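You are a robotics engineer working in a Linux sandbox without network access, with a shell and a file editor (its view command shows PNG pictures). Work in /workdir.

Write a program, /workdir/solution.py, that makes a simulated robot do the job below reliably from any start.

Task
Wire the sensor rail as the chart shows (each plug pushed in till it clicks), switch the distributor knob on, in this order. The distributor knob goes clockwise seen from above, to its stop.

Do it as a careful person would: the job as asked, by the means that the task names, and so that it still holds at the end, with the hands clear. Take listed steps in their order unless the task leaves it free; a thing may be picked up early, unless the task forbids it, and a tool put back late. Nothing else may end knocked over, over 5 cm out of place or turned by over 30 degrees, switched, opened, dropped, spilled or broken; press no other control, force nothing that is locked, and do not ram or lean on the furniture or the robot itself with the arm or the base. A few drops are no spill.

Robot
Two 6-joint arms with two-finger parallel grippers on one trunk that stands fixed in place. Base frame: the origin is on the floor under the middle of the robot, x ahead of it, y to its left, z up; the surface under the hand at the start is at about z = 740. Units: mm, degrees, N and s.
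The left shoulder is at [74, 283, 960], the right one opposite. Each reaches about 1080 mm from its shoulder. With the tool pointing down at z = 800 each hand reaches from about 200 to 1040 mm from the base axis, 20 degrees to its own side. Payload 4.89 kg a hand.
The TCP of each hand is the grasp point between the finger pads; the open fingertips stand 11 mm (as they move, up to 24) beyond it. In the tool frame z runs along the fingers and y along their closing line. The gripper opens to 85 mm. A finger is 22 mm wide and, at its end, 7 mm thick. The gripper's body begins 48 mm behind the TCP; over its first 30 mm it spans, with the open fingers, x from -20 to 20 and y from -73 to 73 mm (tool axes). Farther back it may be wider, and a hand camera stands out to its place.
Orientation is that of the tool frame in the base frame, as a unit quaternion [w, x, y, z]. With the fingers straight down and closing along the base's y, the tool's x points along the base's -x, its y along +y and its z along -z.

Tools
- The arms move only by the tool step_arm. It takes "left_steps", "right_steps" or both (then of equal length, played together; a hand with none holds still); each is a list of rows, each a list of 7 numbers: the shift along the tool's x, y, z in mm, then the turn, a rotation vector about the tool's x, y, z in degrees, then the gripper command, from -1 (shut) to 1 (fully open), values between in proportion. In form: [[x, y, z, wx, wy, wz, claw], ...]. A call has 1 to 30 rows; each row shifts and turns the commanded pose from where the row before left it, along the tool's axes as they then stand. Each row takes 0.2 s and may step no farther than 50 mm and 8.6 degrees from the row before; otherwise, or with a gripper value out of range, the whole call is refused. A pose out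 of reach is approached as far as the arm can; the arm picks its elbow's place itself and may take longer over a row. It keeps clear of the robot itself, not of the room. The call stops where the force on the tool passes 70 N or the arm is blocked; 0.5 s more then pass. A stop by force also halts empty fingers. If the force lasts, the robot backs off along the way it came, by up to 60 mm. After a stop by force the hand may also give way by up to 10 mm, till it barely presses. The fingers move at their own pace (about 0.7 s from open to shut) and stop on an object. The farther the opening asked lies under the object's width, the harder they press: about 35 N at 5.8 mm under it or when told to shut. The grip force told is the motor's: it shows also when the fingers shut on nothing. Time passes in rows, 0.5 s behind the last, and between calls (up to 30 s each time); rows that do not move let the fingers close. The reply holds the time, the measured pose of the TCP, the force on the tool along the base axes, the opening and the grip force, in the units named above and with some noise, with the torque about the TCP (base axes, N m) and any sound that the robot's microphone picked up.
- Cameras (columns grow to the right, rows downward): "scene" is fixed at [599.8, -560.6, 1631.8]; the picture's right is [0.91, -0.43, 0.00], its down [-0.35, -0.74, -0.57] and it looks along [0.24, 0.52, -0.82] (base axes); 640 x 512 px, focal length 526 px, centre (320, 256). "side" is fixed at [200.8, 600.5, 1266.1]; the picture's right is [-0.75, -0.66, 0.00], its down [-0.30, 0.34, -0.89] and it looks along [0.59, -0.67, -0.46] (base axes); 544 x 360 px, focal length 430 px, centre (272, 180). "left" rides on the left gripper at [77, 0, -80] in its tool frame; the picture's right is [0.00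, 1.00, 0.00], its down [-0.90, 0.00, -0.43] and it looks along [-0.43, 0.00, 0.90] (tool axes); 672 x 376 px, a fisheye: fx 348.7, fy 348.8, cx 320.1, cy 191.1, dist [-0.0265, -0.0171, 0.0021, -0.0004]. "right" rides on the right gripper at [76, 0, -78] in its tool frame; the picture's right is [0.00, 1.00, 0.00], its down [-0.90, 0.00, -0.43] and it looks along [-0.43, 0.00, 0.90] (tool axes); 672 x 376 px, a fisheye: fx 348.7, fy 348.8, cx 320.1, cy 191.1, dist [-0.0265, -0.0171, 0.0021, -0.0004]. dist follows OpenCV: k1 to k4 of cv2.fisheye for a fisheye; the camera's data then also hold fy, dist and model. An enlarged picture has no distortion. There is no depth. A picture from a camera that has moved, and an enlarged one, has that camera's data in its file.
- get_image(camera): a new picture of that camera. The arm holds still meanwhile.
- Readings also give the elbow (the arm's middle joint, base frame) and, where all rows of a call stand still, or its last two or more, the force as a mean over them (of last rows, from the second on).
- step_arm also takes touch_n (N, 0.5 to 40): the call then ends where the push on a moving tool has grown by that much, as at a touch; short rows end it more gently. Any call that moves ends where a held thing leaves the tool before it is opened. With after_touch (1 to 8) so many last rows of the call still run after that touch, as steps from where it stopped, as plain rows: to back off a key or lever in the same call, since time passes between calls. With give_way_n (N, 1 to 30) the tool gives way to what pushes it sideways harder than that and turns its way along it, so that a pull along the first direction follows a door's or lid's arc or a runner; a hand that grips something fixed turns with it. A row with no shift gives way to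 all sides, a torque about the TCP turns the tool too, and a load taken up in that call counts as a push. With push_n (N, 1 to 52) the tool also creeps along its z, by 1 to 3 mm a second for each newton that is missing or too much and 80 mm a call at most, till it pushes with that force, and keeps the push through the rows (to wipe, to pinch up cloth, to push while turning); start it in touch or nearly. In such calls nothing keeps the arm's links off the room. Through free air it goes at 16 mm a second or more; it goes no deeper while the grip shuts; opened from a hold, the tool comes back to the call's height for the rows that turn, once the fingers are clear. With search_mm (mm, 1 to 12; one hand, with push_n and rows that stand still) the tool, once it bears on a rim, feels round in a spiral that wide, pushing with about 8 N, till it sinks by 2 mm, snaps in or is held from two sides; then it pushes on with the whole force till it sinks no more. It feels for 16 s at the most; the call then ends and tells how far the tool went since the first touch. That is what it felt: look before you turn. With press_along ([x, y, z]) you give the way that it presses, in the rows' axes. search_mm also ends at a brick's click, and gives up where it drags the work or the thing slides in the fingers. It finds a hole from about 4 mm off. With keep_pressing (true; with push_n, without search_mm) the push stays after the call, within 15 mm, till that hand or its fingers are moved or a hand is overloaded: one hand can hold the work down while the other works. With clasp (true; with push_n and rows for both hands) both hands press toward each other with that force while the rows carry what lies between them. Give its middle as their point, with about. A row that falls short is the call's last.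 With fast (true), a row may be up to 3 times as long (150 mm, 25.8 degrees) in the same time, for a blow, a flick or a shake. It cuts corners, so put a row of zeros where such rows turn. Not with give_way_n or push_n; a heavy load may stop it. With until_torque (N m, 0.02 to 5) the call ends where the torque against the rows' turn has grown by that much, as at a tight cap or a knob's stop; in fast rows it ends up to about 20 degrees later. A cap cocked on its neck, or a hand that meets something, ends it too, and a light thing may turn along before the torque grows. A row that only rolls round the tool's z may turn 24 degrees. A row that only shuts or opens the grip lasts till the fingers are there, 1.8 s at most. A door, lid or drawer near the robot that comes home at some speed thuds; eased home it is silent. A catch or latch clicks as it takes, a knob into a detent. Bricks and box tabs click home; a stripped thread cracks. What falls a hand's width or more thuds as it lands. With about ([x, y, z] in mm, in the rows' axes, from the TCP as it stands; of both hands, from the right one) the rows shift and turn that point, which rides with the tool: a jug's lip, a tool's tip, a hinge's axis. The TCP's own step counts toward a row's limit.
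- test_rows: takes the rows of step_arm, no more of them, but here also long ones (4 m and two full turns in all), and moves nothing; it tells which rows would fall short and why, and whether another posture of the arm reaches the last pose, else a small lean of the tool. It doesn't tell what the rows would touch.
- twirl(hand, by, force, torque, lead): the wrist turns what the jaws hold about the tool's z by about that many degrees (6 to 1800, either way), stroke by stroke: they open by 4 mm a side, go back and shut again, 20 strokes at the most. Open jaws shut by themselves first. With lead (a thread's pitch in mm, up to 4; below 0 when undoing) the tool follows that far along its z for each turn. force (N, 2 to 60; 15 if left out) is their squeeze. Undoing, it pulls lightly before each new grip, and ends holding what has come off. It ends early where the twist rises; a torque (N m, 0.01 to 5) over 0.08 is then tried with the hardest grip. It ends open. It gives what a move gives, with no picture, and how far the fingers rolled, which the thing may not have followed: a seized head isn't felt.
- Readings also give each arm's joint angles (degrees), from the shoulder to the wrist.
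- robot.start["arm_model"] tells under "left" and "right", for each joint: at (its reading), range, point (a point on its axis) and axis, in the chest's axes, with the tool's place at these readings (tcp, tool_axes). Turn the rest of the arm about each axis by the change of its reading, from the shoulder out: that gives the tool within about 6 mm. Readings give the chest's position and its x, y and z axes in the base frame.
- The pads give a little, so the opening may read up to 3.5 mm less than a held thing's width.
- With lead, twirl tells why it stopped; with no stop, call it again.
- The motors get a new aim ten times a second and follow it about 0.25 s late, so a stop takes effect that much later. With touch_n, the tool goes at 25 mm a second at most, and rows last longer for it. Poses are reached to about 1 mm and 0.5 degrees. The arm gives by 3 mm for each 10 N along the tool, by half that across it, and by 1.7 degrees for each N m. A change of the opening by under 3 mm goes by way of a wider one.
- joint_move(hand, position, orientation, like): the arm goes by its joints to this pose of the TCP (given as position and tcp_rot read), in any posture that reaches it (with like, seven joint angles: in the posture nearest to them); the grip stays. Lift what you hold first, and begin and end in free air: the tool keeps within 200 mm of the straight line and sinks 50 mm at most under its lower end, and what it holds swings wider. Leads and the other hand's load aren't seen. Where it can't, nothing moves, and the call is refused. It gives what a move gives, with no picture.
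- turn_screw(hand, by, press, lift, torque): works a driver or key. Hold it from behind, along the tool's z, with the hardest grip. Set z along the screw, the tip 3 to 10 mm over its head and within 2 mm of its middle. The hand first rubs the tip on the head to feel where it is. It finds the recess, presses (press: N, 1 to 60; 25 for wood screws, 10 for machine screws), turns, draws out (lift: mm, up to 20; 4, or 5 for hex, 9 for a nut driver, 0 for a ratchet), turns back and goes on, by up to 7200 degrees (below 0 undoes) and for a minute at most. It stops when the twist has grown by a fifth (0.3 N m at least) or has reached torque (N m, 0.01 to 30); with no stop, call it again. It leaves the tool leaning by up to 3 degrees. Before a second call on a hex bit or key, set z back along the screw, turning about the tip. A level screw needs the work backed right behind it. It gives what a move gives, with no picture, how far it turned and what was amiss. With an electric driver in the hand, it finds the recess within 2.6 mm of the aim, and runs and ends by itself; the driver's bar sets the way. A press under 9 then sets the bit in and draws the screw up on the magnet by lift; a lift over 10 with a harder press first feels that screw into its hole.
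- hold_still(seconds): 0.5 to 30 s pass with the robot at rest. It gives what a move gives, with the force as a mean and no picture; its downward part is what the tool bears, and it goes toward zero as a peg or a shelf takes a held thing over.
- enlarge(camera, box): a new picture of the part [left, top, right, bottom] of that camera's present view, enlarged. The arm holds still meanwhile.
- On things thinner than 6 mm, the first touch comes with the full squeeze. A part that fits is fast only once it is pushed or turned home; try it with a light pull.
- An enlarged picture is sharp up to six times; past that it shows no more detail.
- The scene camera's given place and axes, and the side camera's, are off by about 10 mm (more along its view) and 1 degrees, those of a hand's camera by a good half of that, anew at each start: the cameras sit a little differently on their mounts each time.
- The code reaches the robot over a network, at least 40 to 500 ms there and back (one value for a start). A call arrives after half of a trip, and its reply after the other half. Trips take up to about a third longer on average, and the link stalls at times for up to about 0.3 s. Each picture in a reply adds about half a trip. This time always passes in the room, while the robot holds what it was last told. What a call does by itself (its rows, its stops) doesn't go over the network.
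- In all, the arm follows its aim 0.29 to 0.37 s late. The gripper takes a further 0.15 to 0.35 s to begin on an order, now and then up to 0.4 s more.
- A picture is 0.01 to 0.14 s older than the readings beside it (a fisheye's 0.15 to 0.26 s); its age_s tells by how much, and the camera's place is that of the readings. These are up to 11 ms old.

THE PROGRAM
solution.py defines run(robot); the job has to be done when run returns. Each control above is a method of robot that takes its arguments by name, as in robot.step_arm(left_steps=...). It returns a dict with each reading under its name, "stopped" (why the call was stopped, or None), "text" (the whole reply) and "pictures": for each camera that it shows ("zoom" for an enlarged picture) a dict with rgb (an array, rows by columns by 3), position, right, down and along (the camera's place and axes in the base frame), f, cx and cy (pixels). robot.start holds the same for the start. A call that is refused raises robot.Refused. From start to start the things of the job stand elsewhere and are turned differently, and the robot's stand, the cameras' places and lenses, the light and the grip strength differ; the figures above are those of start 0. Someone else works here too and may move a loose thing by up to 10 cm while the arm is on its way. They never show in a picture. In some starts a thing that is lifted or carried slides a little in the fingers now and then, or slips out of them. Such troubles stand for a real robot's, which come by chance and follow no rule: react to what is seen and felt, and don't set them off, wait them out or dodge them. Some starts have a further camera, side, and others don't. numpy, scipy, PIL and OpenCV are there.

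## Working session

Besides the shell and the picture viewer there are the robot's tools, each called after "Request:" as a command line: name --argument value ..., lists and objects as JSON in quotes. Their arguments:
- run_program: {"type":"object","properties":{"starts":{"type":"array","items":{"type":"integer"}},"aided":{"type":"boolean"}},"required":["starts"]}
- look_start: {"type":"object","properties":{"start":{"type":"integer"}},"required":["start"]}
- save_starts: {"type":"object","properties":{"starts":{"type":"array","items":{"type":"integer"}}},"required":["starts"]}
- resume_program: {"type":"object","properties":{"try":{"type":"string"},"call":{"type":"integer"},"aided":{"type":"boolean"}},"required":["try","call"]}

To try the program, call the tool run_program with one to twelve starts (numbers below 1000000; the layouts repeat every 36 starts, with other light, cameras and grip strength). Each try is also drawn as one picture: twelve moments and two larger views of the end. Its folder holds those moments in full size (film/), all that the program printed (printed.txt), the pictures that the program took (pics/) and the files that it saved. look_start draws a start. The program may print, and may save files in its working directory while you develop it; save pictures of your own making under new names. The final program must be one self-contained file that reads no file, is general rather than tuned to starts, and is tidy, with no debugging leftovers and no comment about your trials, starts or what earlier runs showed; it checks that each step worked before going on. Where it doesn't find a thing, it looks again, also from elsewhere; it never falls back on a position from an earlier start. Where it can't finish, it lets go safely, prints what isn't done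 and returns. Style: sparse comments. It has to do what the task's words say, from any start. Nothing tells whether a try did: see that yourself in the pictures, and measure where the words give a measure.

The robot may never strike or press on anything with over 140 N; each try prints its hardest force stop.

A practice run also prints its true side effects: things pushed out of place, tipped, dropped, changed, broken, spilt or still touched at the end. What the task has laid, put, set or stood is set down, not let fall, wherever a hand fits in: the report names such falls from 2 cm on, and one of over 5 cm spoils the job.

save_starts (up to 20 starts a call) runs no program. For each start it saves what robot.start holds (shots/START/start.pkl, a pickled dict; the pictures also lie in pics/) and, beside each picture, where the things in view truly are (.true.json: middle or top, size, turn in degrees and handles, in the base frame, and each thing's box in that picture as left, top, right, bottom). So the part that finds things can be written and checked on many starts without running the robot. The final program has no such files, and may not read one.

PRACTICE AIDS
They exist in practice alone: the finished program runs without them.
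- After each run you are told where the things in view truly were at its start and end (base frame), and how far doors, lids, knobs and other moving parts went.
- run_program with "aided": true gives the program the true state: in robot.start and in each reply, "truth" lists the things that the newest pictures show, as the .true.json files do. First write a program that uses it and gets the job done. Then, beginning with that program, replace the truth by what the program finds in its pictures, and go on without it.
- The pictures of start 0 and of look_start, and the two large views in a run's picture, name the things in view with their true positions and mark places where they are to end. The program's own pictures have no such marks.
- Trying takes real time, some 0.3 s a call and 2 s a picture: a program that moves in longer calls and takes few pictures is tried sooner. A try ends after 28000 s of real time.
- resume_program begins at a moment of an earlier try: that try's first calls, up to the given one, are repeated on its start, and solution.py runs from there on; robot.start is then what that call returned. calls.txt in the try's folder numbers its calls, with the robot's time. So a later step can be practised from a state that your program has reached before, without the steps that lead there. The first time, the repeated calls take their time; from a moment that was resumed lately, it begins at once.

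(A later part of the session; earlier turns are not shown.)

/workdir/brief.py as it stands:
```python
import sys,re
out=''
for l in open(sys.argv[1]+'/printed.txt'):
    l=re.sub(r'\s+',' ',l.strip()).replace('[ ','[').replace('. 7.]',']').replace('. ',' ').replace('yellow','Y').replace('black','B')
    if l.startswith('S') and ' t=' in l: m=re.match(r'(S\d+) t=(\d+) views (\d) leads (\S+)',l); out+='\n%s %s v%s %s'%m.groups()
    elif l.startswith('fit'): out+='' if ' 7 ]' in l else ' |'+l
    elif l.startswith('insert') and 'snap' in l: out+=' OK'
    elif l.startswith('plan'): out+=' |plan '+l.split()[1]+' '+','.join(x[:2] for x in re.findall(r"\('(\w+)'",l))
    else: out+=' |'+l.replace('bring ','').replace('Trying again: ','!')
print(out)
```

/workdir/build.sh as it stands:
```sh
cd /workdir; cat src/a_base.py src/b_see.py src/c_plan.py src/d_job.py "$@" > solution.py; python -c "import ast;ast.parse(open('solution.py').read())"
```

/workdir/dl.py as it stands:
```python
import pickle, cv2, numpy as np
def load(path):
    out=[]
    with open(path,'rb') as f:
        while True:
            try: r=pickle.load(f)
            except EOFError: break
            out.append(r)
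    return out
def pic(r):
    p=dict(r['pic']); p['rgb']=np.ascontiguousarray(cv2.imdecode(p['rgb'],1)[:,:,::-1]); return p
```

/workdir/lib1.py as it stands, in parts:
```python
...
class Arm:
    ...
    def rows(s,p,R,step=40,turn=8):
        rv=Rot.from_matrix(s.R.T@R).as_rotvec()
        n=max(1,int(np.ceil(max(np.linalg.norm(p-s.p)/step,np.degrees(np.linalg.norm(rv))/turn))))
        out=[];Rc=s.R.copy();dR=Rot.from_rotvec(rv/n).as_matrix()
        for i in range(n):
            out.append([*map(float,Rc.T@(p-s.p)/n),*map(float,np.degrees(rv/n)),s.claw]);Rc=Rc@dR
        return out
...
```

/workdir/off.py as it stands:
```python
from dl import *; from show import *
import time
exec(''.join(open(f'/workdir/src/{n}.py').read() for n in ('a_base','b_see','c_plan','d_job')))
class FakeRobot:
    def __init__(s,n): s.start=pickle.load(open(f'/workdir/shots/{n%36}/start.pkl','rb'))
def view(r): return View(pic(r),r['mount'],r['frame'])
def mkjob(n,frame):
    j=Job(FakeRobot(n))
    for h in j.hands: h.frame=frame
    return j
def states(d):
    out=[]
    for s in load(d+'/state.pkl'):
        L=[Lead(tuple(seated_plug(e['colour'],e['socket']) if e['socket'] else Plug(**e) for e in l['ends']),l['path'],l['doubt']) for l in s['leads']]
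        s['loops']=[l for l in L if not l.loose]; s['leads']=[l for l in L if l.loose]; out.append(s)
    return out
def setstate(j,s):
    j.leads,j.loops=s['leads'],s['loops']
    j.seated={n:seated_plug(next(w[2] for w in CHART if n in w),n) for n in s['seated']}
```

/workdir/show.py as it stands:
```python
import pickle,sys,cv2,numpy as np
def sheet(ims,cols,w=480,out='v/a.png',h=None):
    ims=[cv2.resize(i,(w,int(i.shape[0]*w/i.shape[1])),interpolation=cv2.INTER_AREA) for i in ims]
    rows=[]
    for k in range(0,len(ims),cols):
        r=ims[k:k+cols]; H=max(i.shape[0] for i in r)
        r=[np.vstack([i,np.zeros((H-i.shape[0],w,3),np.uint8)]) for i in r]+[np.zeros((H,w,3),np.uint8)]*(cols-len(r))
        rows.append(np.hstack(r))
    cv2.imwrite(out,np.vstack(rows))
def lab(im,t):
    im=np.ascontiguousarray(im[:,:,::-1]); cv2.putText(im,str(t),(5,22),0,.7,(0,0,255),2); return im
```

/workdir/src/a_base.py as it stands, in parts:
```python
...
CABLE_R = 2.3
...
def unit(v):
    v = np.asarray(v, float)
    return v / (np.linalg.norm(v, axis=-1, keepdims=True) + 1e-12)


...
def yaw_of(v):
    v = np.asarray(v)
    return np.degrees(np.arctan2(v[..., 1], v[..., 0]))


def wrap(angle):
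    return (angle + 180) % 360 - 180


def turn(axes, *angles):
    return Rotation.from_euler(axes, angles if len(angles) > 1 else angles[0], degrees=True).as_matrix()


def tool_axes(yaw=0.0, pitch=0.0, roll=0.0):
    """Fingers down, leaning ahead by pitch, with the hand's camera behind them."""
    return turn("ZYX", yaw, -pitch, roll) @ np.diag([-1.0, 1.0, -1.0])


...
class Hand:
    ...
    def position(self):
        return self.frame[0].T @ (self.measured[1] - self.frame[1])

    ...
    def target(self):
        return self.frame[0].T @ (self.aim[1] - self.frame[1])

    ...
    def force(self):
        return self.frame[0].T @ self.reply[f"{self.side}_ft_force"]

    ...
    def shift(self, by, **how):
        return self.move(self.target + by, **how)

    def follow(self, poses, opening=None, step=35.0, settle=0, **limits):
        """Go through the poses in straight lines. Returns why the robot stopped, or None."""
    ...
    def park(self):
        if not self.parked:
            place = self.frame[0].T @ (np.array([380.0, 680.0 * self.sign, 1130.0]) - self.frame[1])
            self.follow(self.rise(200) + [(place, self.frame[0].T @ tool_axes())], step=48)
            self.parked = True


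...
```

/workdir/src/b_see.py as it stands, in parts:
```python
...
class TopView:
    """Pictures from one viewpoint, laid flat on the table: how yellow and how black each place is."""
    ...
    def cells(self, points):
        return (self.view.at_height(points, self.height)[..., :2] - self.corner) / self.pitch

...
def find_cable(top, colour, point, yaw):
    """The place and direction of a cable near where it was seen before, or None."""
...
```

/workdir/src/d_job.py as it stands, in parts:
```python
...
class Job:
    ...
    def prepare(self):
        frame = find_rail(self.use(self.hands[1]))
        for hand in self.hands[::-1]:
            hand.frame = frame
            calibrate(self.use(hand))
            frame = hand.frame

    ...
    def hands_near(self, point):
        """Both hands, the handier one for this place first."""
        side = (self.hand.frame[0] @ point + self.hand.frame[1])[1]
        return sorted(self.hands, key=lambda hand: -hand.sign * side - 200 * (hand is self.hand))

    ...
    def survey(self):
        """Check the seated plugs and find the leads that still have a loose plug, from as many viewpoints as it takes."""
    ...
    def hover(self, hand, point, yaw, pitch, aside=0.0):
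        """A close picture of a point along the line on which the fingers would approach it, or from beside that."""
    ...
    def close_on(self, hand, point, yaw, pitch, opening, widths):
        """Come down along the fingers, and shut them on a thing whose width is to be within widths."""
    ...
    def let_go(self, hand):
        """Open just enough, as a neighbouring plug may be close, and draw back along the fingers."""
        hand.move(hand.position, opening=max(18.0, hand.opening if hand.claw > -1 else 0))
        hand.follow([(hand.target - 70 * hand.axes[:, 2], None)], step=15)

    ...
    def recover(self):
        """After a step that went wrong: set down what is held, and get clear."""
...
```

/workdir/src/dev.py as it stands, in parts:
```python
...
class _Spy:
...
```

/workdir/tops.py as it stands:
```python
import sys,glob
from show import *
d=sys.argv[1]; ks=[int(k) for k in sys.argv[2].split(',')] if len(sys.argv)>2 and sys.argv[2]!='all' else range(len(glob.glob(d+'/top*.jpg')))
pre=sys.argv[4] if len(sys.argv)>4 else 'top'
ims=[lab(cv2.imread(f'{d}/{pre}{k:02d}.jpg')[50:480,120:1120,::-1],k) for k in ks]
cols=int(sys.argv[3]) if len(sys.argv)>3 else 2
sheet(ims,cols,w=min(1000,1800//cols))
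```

View /workdir/v/a.png

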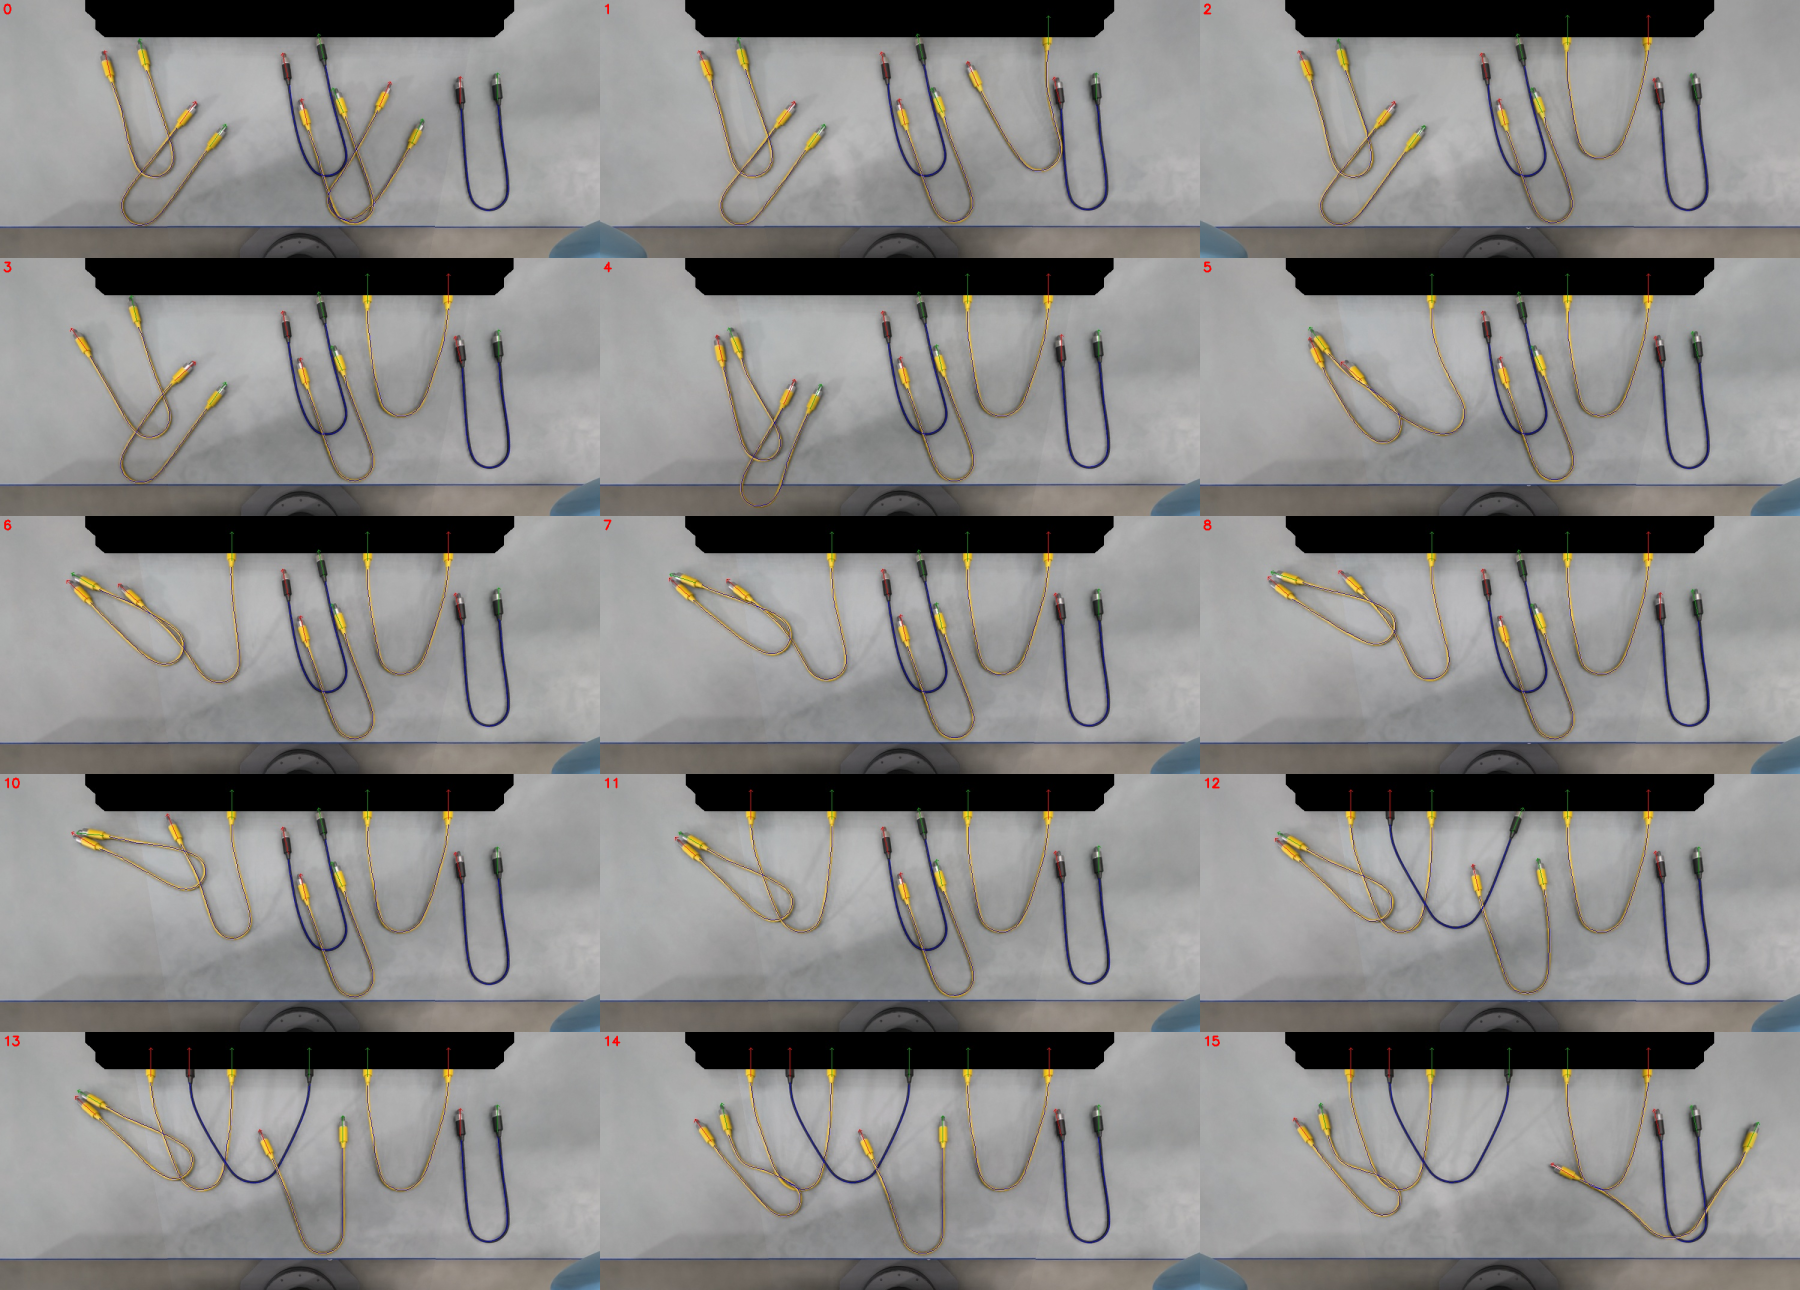

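```bash
cd /workdir && python brief.py runs/011_start26 | head -41; python tops.py runs/011_start26 0,2,4,6,8,10,13,16,20,24,28,32,36,43,44,45,47,50 3
```

```text
S0 69 v1 6/6 |plan 3.78 PA,TO,EJ,ST,LI,CL |Y [-36 -222] 12 -> PART OK
S1 115 v1 6/6 |Y [-19 -196] -12 -> PORT 8 OK
S2 164 v1 5/5 |plan 3.61 TO,EJ,ST,CL,LI |B [-25 -305] 36 -> [-90 -300]
S3 208 v1 5/5 |plan 2.63 TO,EJ,ST,CL,LI |Y [-122 -67] 12 -> TOOL OK
S4 261 v1 5/5 |Y [-108 -30] 48 -> PORT 6 |fit [-110 -29.1 5.5] 54 -1 0.8 OK
S5 306 v1 4/4 |plan 2.26 EJ,ST,LI,CL |B [-58 41] -12 -> EJECT OK
S6 356 v1 4/4 |B [-24 115] 48 -> PORT 4 |drag at 156 to [-268 49] 110
S7 398 v1 4/4 |B [-98 18] 48 -> PORT 4 |drag at 124 to [-203 60] 90
S8 435 v1 4/4 |B [-110 28] 48 -> PORT 4 |drag at 124 to [-220 59] 95
S9 472 v1 4/4 |B [-125 30] 48 -> PORT 4 |drag at 116 to [-220 59] 95
S10 510 v1 4/4 |B [-129 32] 48 -> PORT 4 |drag at 124 to [-220 59] 95
S11 549 v1 4/4 |B [-127 34] 48 -> PORT 4 |drag at 124 to [-220 59] 95
S12 587 v1 4/4 |B [-129 34] 48 -> PORT 4 |drag at 116 to [-236 57] 100
S13 626 v1 4/4 |B [-135 36] 48 -> PORT 4 |drag at 116 to [-236 57] 100
S14 666 v1 4/4 |B [-131 32] 48 -> PORT 4 |drag at 124 to [-220 59] 95
S15 705 v1 4/4 |B [-135 38] 48 -> PORT 4 |drag at 116 to [-108 35] 60
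S16 743 v1 4/4 |B [-98 30] 60 -> PORT 4 |drag at 132 to [-203 60] 90
S17 779 v1 4/4 |B [-112 28] 48 -> PORT 4 |drag at 124 to [-220 59] 95
S18 816 v1 4/4 |B [-121 36] 48 -> PORT 4 |drag at 116 to [-236 57] 100
S19 855 v1 4/4 |B [-139 34] 48 -> PORT 4 |drag at 108 to [-108 35] 60
S20 893 v1 4/4 |B [-108 36] 60 -> PORT 4 |drag at 116 to [-220 59] 95
S21 931 v1 4/4 |B [-144 42] 60 -> PORT 4 |drag at 108 to [-108 35] 60
S22 969 v1 4/4 |B [-110 36] 60 -> PORT 4 |drag at 116 to [-220 59] 95
S23 1006 v1 4/4 |B [-140 38] 60 -> PORT 4 |drag at 108 to [-108 35] 60
S24 1045 v1 4/4 |B [-108 38] 60 -> PORT 4 |drag at 116 to [-220 59] 95
S25 1082 v1 4/4 |B [-140 40] 60 -> PORT 4 |drag at 92 to [-108 35] 60
S26 1120 v1 4/4 |B [-108 40] 60 -> PORT 4 |drag at 108 to [-220 59] 95
S27 1157 v1 4/4 |B [-144 42] 60 -> PORT 4 |drag at 100 to [-123 42] 65
S28 1196 v1 4/4 |B [-116 40] 60 -> PORT 4 |drag at 108 to [-220 59] 95
S29 1235 v1 4/4 |B [-144 40] 60 -> PORT 4 |drag at 92 to [-108 35] 60
S30 1273 v1 4/4 |B [-110 34] 60 -> PORT 4 |drag at 108 to [-220 59] 95
S31 1310 v1 4/4 |B [-146 42] 60 -> PORT 4 |drag at 92 to [-123 42] 65
S32 1346 v1 4/4 |B [-116 38] 60 -> PORT 4 |drag at 108 to [-94 26] 55
S33 1381 v1 4/4 |B [-94 24] 60 -> PORT 4 |drag at 100 to [-203 60] 90
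S34 1418 v1 4/4 |B [-142 42] 60 -> PORT 4 |drag at 92 to [-108 35] 60
S35 1456 v1 4/4 |B [-114 36] 60 -> PORT 4 |drag at 100 to [-203 60] 90
S36 1494 v1 4/4 |B [-127 34] 48 -> PORT 4 |drag at 28 to [-81 16] 50
S37 1532 v1 4/4 |B [-69 7] 36 -> PORT 4 |fit [-70.6 6.5 5.3] 39 0 0.55 OK
S38 1575 v1 3/3 |plan 2.69 ST,LI,CL |Y [-141 120] 72 -> STOP OK
S39 1628 v1 3/3 |Y [-9 122] 60 -> PORT 1 |drag at 148 to [-31 125] -25
```

View /workdir/v/a.png

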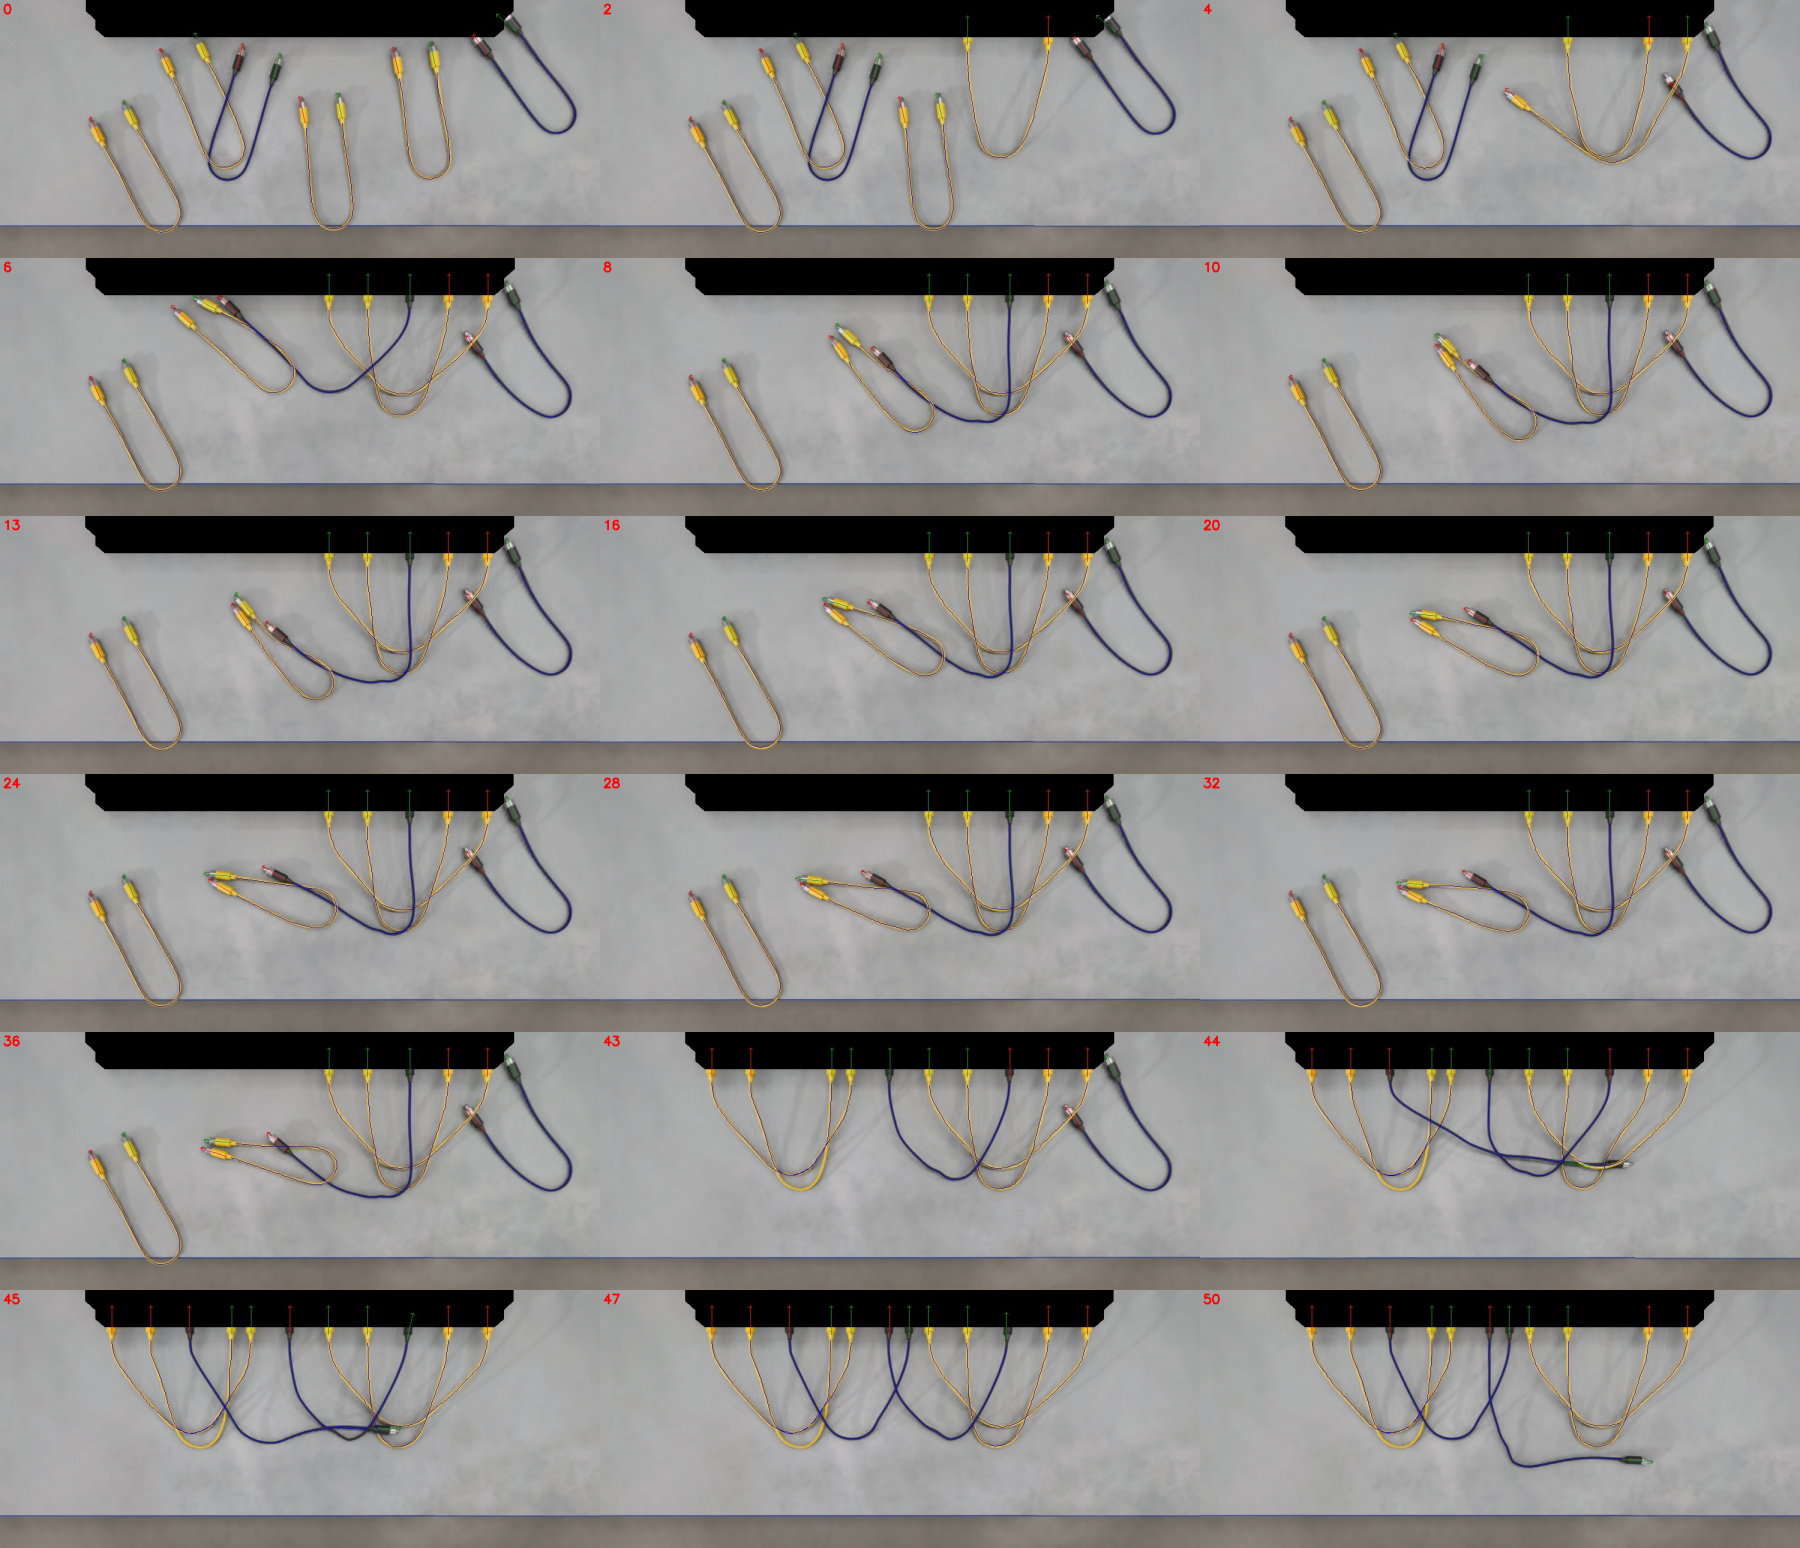

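```bash
cd /workdir && grep -n "pop" runs/011_*/trace.txt | cut -c1-250; awk '$2>1870 && $2<1915' runs/011_start26/trace.txt | cut -c1-170; cat > t8.py <<'E'
from off import *
ims=[]
for s in (0,2,18,26):
    L=[r for r in load(f'runs/011_start{s}/log.pkl') if r['tag']=='view_from'][:3]
    st=states(f'runs/011_start{s}')[0]
    top=TopView([view(r) for r in L],(-420,90),(-600,600),0.33)
    for a,b in itertools.combinations(st['leads'],2):
        d=np.linalg.norm(a.path[:,None,:2]-b.path[None,:,:2],axis=-1)
        while d.min()<3:
            i,j=np.unravel_index(d.argmin(),d.shape); d[max(0,i-6):i+7,max(0,j-6):j+7]=99
            c=top.cells(a.path[i]).round().astype(int)
            im=(top.image[c[0]-60:c[0]+60,c[1]-60:c[1]+60]*170).clip(0,255).astype(np.uint8)[::-1,::-1]
            ims.append(lab(cv2.resize(im,(240,240),interpolation=cv2.INTER_CUBIC),f'{s} {int(a.path[45][1])},{int(b.path[45][1])}'))
sheet(ims,7,w=240)
E
python t8.py
```

```text
runs/011_start26/trace.txt:673:908 2044.3 r carry<put_down [811.2, -310.2, 786.4] F [-1.4, -0.2, -0.2] o 2.3 27.6 heard: pop stopped in row 2 (right hand): the force on the tool changed by as much as was asked; the commanded pose now l
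825 1873.9 r push_in<bring [862.4, 19.7, 804.2] F [-1.6, -1.0, 2.5] o 13.5 28.7 heard: snap stopped in row 22 (right hand): the force on the tool changed by as much as wa
826 1875.3 r let_go<bring [862.6, 18.6, 802.0] F [0.5, -0.2, -0.5] o 18.2 0.0
827 1877.0 r let_go<bring [843.4, 18.6, 871.8] F [0.3, -0.4, -0.2] o 18.2 0.0
828 1880.0 r view_from<_dev_vf [680.4, -154.3, 1218.3] F [-0.7, -0.7, -0.2] o 18.2 0.1
832 1887.5 r hover<take_cable [700.3, -262.4, 874.8] F [-0.4, -0.3, -0.8] o 22.4 0.0
834 1889.3 r close_on<take_cable [712.1, -204.0, 826.4] F [1.0, 0.1, 0.5] o 16.6 0.1
835 1892.5 r close_on<take_cable [711.3, -209.7, 770.3] F [-0.6, 0.3, 0.2] o 16.6 0.1
836 1895.0 r close_on<take_cable [711.9, -208.0, 764.8] F [0.1, -1.3, 1.1] o 16.6 0.0 stopped in row 8 (right hand): the force on the tool changed by as much as was asked
837 1896.4 r grip<close_on [711.9, -208.0, 764.8] F [1.0, 0.2, -0.1] o 3.7 29.1
838 1897.6 r drag<bring [714.4, -199.3, 773.2] F [0.0, 0.1, 0.0] o 3.7 29.2
839 1901.9 r carry<put_down [707.0, -181.2, 836.1] F [3.7, -2.7, -0.8] o 3.7 29.1 stopped in row 6 (right hand): the force on the tool changed by as much as was asked; th
840 1906.4 r recover<wire_up [708.2, -183.4, 767.2] F [3.6, -3.1, 0.1] o 3.7 28.7
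841 1908.0 r let_go<recover [708.5, -184.3, 769.0] F [-0.2, 0.6, -0.4] o 17.5 0.1
842 1909.8 r let_go<recover [709.9, -180.5, 839.4] F [-0.8, -0.5, 0.4] o 17.5 0.0
843 1913.7 r view_from<_dev_vf [681.6, -156.4, 1221.9] F [-0.7, -0.4, 0.3] o 17.5 0.1
```

View /workdir/v/a.png

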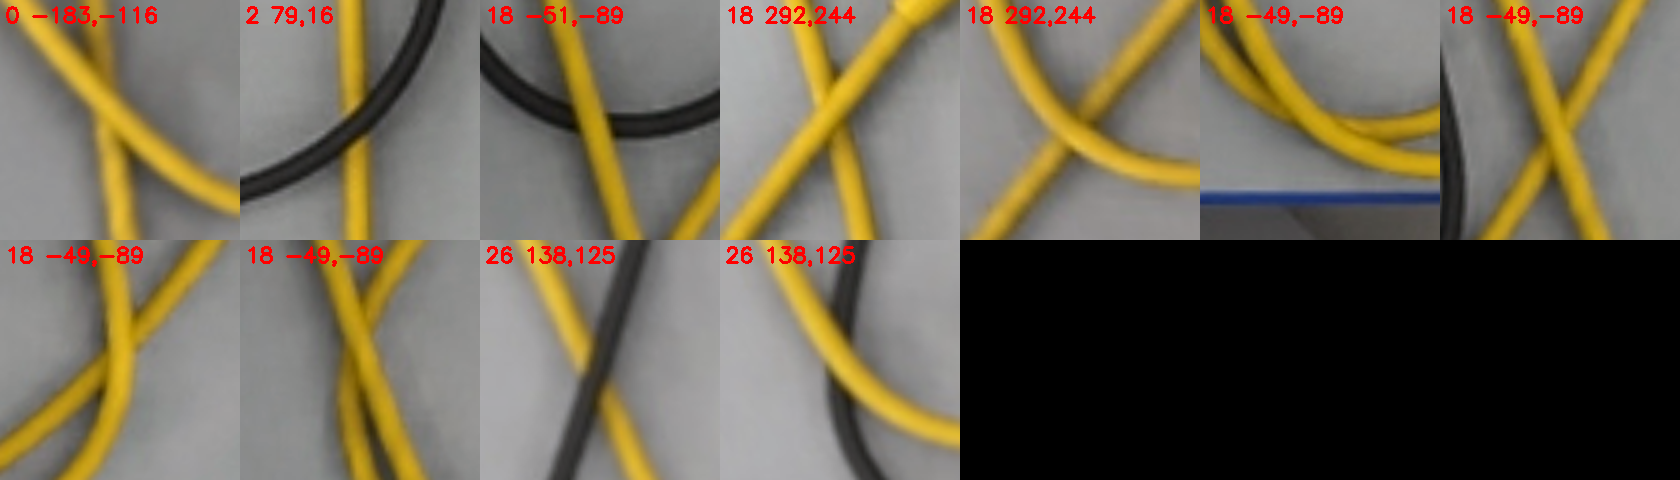

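```bash
cd /workdir && cat > src/x_relay.py <<'E'


def probe(job):
    hand = job.hands[0]; robot = job.robot
    shown = 0
    for z in (780, 1010):
      for yaw in (-90, 0, 90):
        out = []
        for x in (220, 280, 340, 400, 480, 560, 700):
            rot, pos = hand.aim; rows = []
            R = tool_axes(yaw, 5)
            for p in [np.array([500., 350, z])] + [np.array([x, y, z], float) for y in range(200, -480, -25)]:
                rows.append([*map(float, rot.T @ (p - pos)), *map(float, Rotation.from_matrix(rot.T @ R).as_rotvec(degrees=True)), 0.0]); rot, pos = R, p
            t = robot.test_rows(left_steps=rows)['text']
            if shown < 2: print(t[:600]); shown += 1
            import re
            m = re.search(r'rows? (\d+)', t)
            out.append((x, 200 - 25 * (int(m.group(1)) - 2) if m else None))
            with open('probe.txt', 'a') as f: print(z, yaw, x, t[:400], file=f)
        print(z, yaw, out)

def snap(job, tag):
    r = job.robot.enlarge(camera='scene', box=[120, 60, 520, 460])
    cv2.imwrite('snap_%s.jpg' % tag, r['pictures']['zoom']['rgb'][..., ::-1])
    fr = job.hand.frame
    return [(t['name'][0], (fr[0].T @ (np.array(t['centre']) - fr[1])).round().astype(int).tolist()) for t in r['truth'] if 'plug' in t['name'] and t['centre'][2] > 752]

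def relay(job, lead, to, n):
    i = len(lead.path) // 2
    point, yaw = lead.path[i] * [1, 1, 0] + CABLE_R * Z, float(yaw_of(lead.path[i - 3] - lead.path[i + 3]))
    if abs(yaw) > 90: yaw = wrap(yaw + 180)
    mid = (lead.ends[0].position + lead.ends[1].position) / 2
    way = unit((mid - point) * [1, 1, 0]); length = np.linalg.norm(mid - point)
    hand = job.hands_near((point + to) / 2)[0]
    top = job.hover(hand, point, yaw, 4)
    seen = find_cable(top, lead.colour, point, yaw)
    print('relay', point.round(), round(yaw), 'len', round(length), 'seen', seen, hand.side)
    seen = seen or (point, yaw)
    job.close_on(hand, *seen, 4, 16, (2, 6))
    base = hand.target.copy(); R = 225
    for a in (30, 60, 90):
        s = hand.follow([(base + R * (0.6 * (1 - np.cos(t)) * way + np.sin(t) * Z), None) for t in np.radians([a - 20, a - 10, a])], step=20, touch_n=7)
        print('  up', hand.position.round(), hand.force.round(1), s, snap(job, f'{n}_{a}'))
    hand.shift(50 * Z, step=10); print('  top', hand.position.round(), hand.force.round(1), snap(job, f'{n}_top'))
    axes = turn('z', -float(yaw_of(way))) @ hand.axes
    hand.follow([(np.array([to[0], to[1], hand.target[2]]), axes)], step=15, touch_n=7, settle=3)
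    print('  over', hand.position.round(), snap(job, f'{n}_over'))
    end = np.array([to[0] - length, to[1], base[2] + 2])
    R = length + 15
    for a in (60, 30, 0):
        hand.follow([(end + length * (1 - np.cos(t)) * X + R * np.sin(t) * Z, None) for t in np.radians([a + 20, a + 10, a])], step=15, touch_n=7)
        print('  down', hand.position.round(), snap(job, f'{n}_d{a}'))
    job.let_go(hand)

def run(robot):
    robot = _Spy(robot)
    job = Job(robot); job.prepare()
    job.survey()
    leads = sorted(job.leads, key=lambda l: -l.path[45][1])
    far = job.hand.frame[1][0] > 870
    if far:
        job.hands[0].park(); probe(job)
        todo = [([l for l in leads if l.colour == 'yellow'][1], [-70., 450, 0]), ([l for l in leads if l.colour == 'black'][1], [-90., 180, 0])]
    else:
        todo = [([l for l in leads if l.colour == 'black'][0], [-80., 220, 0]), ([l for l in leads if l.colour == 'yellow'][2], [-80., 40, 0])]
    for n, (lead, to) in enumerate(todo):
        try: relay(job, lead, np.array(to), n)
        except Trouble as t: print(t); job.recover()
        job.survey()
        print([(e.position[:2].round().tolist(), int(e.yaw)) for l in job.leads for e in l.ends if abs(e.position[1] - to[1]) < 70])
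E
./build.sh src/dev.py src/x_relay.py
```

```text
(no output)
```

Request:
run_program --starts '[26,0]' --aided true

```text
start 26: the program ran to its end; ended at 237 s after 138 calls; force stops 0; side effects: none; picture: runs/012_start26/film.png
truly, at the start (base frame, mm): yellow lead middle [744.0, -7.0, 744.0]; yellow plug middle [840.0, 69.0, 747.0], turned 114.0 degrees; yellow plug middle [864.0, 11.0, 747.0], turned 117.0 degrees; yellow lead middle [645.0, -201.0, 743.0]; yellow plug middle [759.0, -157.0, 747.0], turned 85.0 degrees; yellow plug middle [766.0, -218.0, 747.0], turned -70.0 degrees; black lead middle [726.0, -45.0, 744.0]; black plug middle [846.0, -49.0, 747.0], turned 157.0 degrees; black plug middle [831.0, -111.0, 747.0], turned 70.0 degrees; black lead middle [796.0, -549.0, 743.0]; black plug middle [870.0, -452.0, 747.0], turned 107.0 degrees; black plug middle [908.0, -501.0, 747.0], turned -34.0 degrees; yellow lead middle [636.0, 103.0, 743.0]; yellow plug middle [726.0, 186.0, 747.0], turned 54.0 degrees; yellow plug middle [755.0, 131.0, 747.0], turned -57.0 degrees; yellow lead middle [729.0, -361.0, 743.0]
truly, at the end (base frame, mm): yellow lead middle [694.0, 307.0, 743.0]; yellow plug middle [805.0, 343.0, 747.0], turned -94.0 degrees; yellow plug middle [817.0, 277.0, 747.0], turned 88.0 degrees; yellow lead middle [645.0, -201.0, 743.0]; yellow plug middle [759.0, -157.0, 747.0], turned 85.0 degrees; yellow plug middle [766.0, -218.0, 747.0], turned -70.0 degrees; black lead middle [728.0, -32.0, 743.0]; black plug middle [851.0, -29.0, 747.0], turned -104.0 degrees; black plug middle [830.0, -107.0, 747.0], turned -112.0 degrees; black lead middle [682.0, 26.0, 746.0]; black plug middle [799.0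, 53.0, 747.0], turned 81.0 degrees; black plug middle [800.0, 1.0, 747.0], turned -124.0 degrees; yellow lead middle [636.0, 103.0, 743.0]; yellow plug middle [726.0, 186.0, 747.0], turned 54.0 degrees; yellow plug middle [755.0, 131.0, 747.0], turned 115.0 degrees; yellow lead middle [729.0, -361.0, 743.0]
ads 6/6 doubt [7, 15, 2, 3, 2, 2]
left hand would fall short: row 2, 7, 25, 26, 27, 28, 29 (row 2: the arm would meet the robot's body; short by 51.0 mm and 0.0 degrees; no clear posture reaches the last pose from here; it does with the tool turned by [-21.0, 21.0, -2.0] degrees about the base axes)
every row is in reach
780 -90 [(220, 200), (280, None), (340, None), (400, -475), (480, -450), (560, -400), (700, -275)]
780 0 [(220, 200), (280, None), (340, -475), (400, -475), (480, -425), (560, -375), (700, -275)]
780 90 [(220, 75), (280, -475), (340, -450), (400, -425), (480, -400), (560, -350), (700, -250)]
1010 -90 [(220, -150), (280, -150), (340, -250), (400, -425), (480, -375), (560, -325), (700, -75)]
1010 0 [(220, -125), (280, -125), (340, -175), (400, -275), (480, -375), (560, -325), (700, -50)]
1010 90 [(220, -100), (280, -100), (340, -200), (400, -300), (480, -350), (560, -250), (700, -50)]
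relay [-219.  112.    2.] -64 len 201 seen (array([-218.98278433,  111.65235815,    2.3       ]), np.float64(-54.50000000000051)) left
  up [-203.  121.  138.] [ 0.2  0.9 -0.5] None []
  up [-156.  140.  219.] [-0.9 -0.  -1. ] None [('y', [-157, 198, 23]), ('y', [-84, 124, 19]), ('b', [-61, 113, 17])]
  up [-95. 167. 249.] [-0.1  0.1 -0.2] None [('y', [-123, 197, 37]), ('y', [-75, 130, 34])]
  top [-95. 168. 300.] [-0.3  0.6  0. ] [('y', [-118, 203, 88]), ('y', [-70, 138, 85])]
  over [-70. 450. 299.] [('y', [-78, 490, 87]), ('y', [-61, 413, 84])]
  down [-171.  451.  213.] [('y', [-135, 492, 21]), ('y', [-115, 408, 19])]
  down [-244.  452.  135.] []
  down [-271.  451.   29.] []
S1 t=153 views 1 leads 6/6 doubt [6, 11, 0, 2, -1, -1]
[([-84.0, 495.0], 0), ([-72.0, 428.0], 0)]
relay [-154. -448.    2.] -46 len 192 seen (array([-155.97484945, -449.76757393,    2.3       ]), np.float64(-37.49999999999949)) right
  up [-143. -438.  137.] [ 0.9 -0.8 -0.3] None []
  up [-107. -405.  220.] [ 0.3 -0.6  0. ] None [('b', [-83, -337, 20]), ('b', [-50, -404, 21])]
  up [ -55. -362.  247.] [ 0.   0.2 -1.4] None [('b', [-84, -348, 28]), ('b', [-31, -384, 28])]
  top [ -57. -363.  299.] [-0.9 -0.7 -0.4] [('b', [-83, -342, 79]), ('b', [-35, -385, 80])]
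  over [-89. 165. 295.] [('b', [-95, 196, 75]), ('b', [-78, 135, 76])]
  down [-186.  180.  205.] [('b', [-146, 214, 15]), ('b', [-122, 147, 17])]
  down [-256.  182.  127.] []
  down [-282.  181.   26.] []
S2 t=236 views 1 leads 6/6 doubt [0, 6, -1, -2, 1, -1]
[([-38.0, 122.0], -12), ([-90.0, 205.0], 0), ([-88.0, 152.0], 12)]

start 0: the program ran to its end; ended at 218 s after 93 calls; force stops 0; side effects: none; picture: runs/012_start0/film.png
truly, at the start (base frame, mm): yellow lead middle [594.0, 86.0, 743.0]; yellow plug middle [701.0, 141.0, 747.0], turned -74.0 degrees; yellow plug middle [718.0, 84.0, 747.0], turned 92.0 degrees; yellow lead middle [645.0, -193.0, 744.0]; yellow plug middle [720.0, -102.0, 747.0], turned 125.0 degrees; yellow plug middle [765.0, -150.0, 747.0], turned 120.0 degrees; black lead middle [594.0, -36.0, 745.0]; black plug middle [704.0, 6.0, 747.0], turned -64.0 degrees; black plug middle [704.0, -57.0, 748.0], turned 107.0 degrees; black lead middle [649.0, -347.0, 743.0]; black plug middle [763.0, -306.0, 747.0], turned 74.0 degrees; black plug middle [769.0, -368.0, 747.0], turned -67.0 degrees; yellow lead middle [691.0, 352.0, 743.0]; yellow plug middle [804.0, 307.0, 747.0], turned 32.0 degrees; yellow plug middle [767.0, 257.0, 747.0], turned -109.0 degrees; yellow lead middle [554.0, -163.0, 743.0]
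truly, at the end (base frame, mm): yellow lead middle [595.0, 88.0, 743.0]; yellow plug middle [701.0, 150.0, 747.0], turned -63.0 degrees; yellow plug middle [718.0, 84.0, 747.0], turned 99.0 degrees; yellow lead middle [653.0, -195.0, 743.0]; yellow plug middle [738.0, -108.0, 747.0], turned -51.0 degrees; yellow plug middle [762.0, -147.0, 747.0], turned 121.0 degrees; black lead middle [645.0, 170.0, 746.0]; black plug middle [766.0, 134.0, 747.0], turned -92.0 degrees; black plug middle [758.0, 216.0, 747.0], turned 93.0 degrees; black lead middle [649.0, -347.0, 743.0]; black plug middle [763.0, -306.0, 747.0], turned 74.0 degrees; black plug middle [769.0, -368.0, 747.0], turned -67.0 degrees; yellow lead middle [691.0, 352.0, 743.0]; yellow plug middle [804.0, 307.0, 747.0], turned 32.0 degrees; yellow plug middle [767.0, 257.0, 747.0], turned -109.0 degrees; yellow lead middle [636.0, -11.0, 743.0]
S0 t=69 views 1 leads 6/6 doubt [9, 13, 3, 2, 3, 2]
relay [-323.    4.    2.] -83 len 191 seen (array([-323.80702725,    3.91183393,    2.3       ]), np.float64(-89.14472322047942)) left
  up [-306.    8.  139.] [-0.7  0.1 -1.6] None []
  up [-258.   13.  220.] [-0.5  0.5  0.2] None [('b', [-183, 47, 21]), ('b', [-198, 31, 23])]
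  up [-190.   20.  251.] [-0.5 -0.5  0. ] None [('b', [-189, 24, 27]), ('b', [-197, 60, 38])]
  top [-189.   20.  299.] [ 0.1  0.  -0.8] [('b', [-187, 12, 73]), ('b', [-193, 60, 86])]
  over [-80. 221. 301.] [('b', [-80, 201, 73]), ('b', [-76, 261, 88])]
  down [-177.  219.  206.] [('b', [-110, 196, 15]), ('b', [-130, 263, 17])]
  down [-246.  219.  131.] []
  down [-271.  220.   28.] []
S1 t=143 views 1 leads 6/6 doubt [4, 4, -1, -2, 0, 8]
[([-78.0, 263.0], 0), ([-72.0, 183.0], 0), ([-136.0, 200.0], 12)]
relay [-362. -128.    2.] -75 len 197 seen None left
  up [-345. -124.  135.] [ 0.2 -0.6  0.1] None []
  up [-296. -116.  217.] [-0.4  0.6  0. ] None []
  up [-229. -104.  245.] [ 0.3 -0.1  0.3] None []
  top [-228. -103.  296.] [ 0.4  0.1 -0.4] []
  over [-79.  39. 295.] []
  down [-179.   40.  206.] []
  down [-251.   39.  129.] []
  down [-278.   38.   25.] []
S2 t=217 views 1 leads 6/6 doubt [0, 5, 5, 2, 0, 1]
[([-86.0, 74.0], 0), ([-84.0, -4.0], 0)]
```

```bash
cd /workdir; cut -c1-150 runs/012_start26/probe.txt | sed -n '2,4p;22,25p'; python - <<'E'
from show import *
ims=[]
for s in (26,0):
  for k in range(3): ims.append(lab(cv2.imread(f'runs/012_start{s}/top{k:02d}.jpg')[50:500,60:1160,::-1],f'{s} {k}'))
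sheet(ims,3,w=600,out='v/b.png')
ims=[lab(cv2.imread(f'runs/012_start26/snap_0_{t}.jpg')[:,:,::-1],t) for t in ('30','60','90','top','d60')]
sheet(ims,5,w=360,out='v/c.png')
cv2.imwrite('v/a.png',np.vstack([cv2.imread('v/b.png'),cv2.imread('v/c.png')]))
E
```

```text
780 -90 280 every row is in reach
780 -90 340 every row is in reach
780 -90 400 left hand would fall short: row 29 (row 29: joint 3 at its end (1 is at the shoulder); short by 14.0 mm and 0.0 degrees; no clear posture 
1010 -90 220 left hand would fall short: row 16, 17, 18, 19, 20, 21, 22, 23, 24, 25, 26, 27, 28, 29 (row 16: the arm would meet the other arm; short b
1010 -90 280 left hand would fall short: row 16, 17, 18, 19, 20, 21, 22, 23, 24, 25, 26, 27, 28, 29 (row 16: the arm would meet the other arm; short b
1010 -90 340 left hand would fall short: row 20, 21, 22, 23, 24, 25, 26, 27, 28, 29 (row 20: the arm would meet the other arm; short by 16.0 mm and 0.
1010 -90 400 left hand would fall short: row 27, 28, 29 (row 27: joint 3 at its end (1 is at the shoulder); short by 17.0 mm and 0.0 degrees; no clear
```

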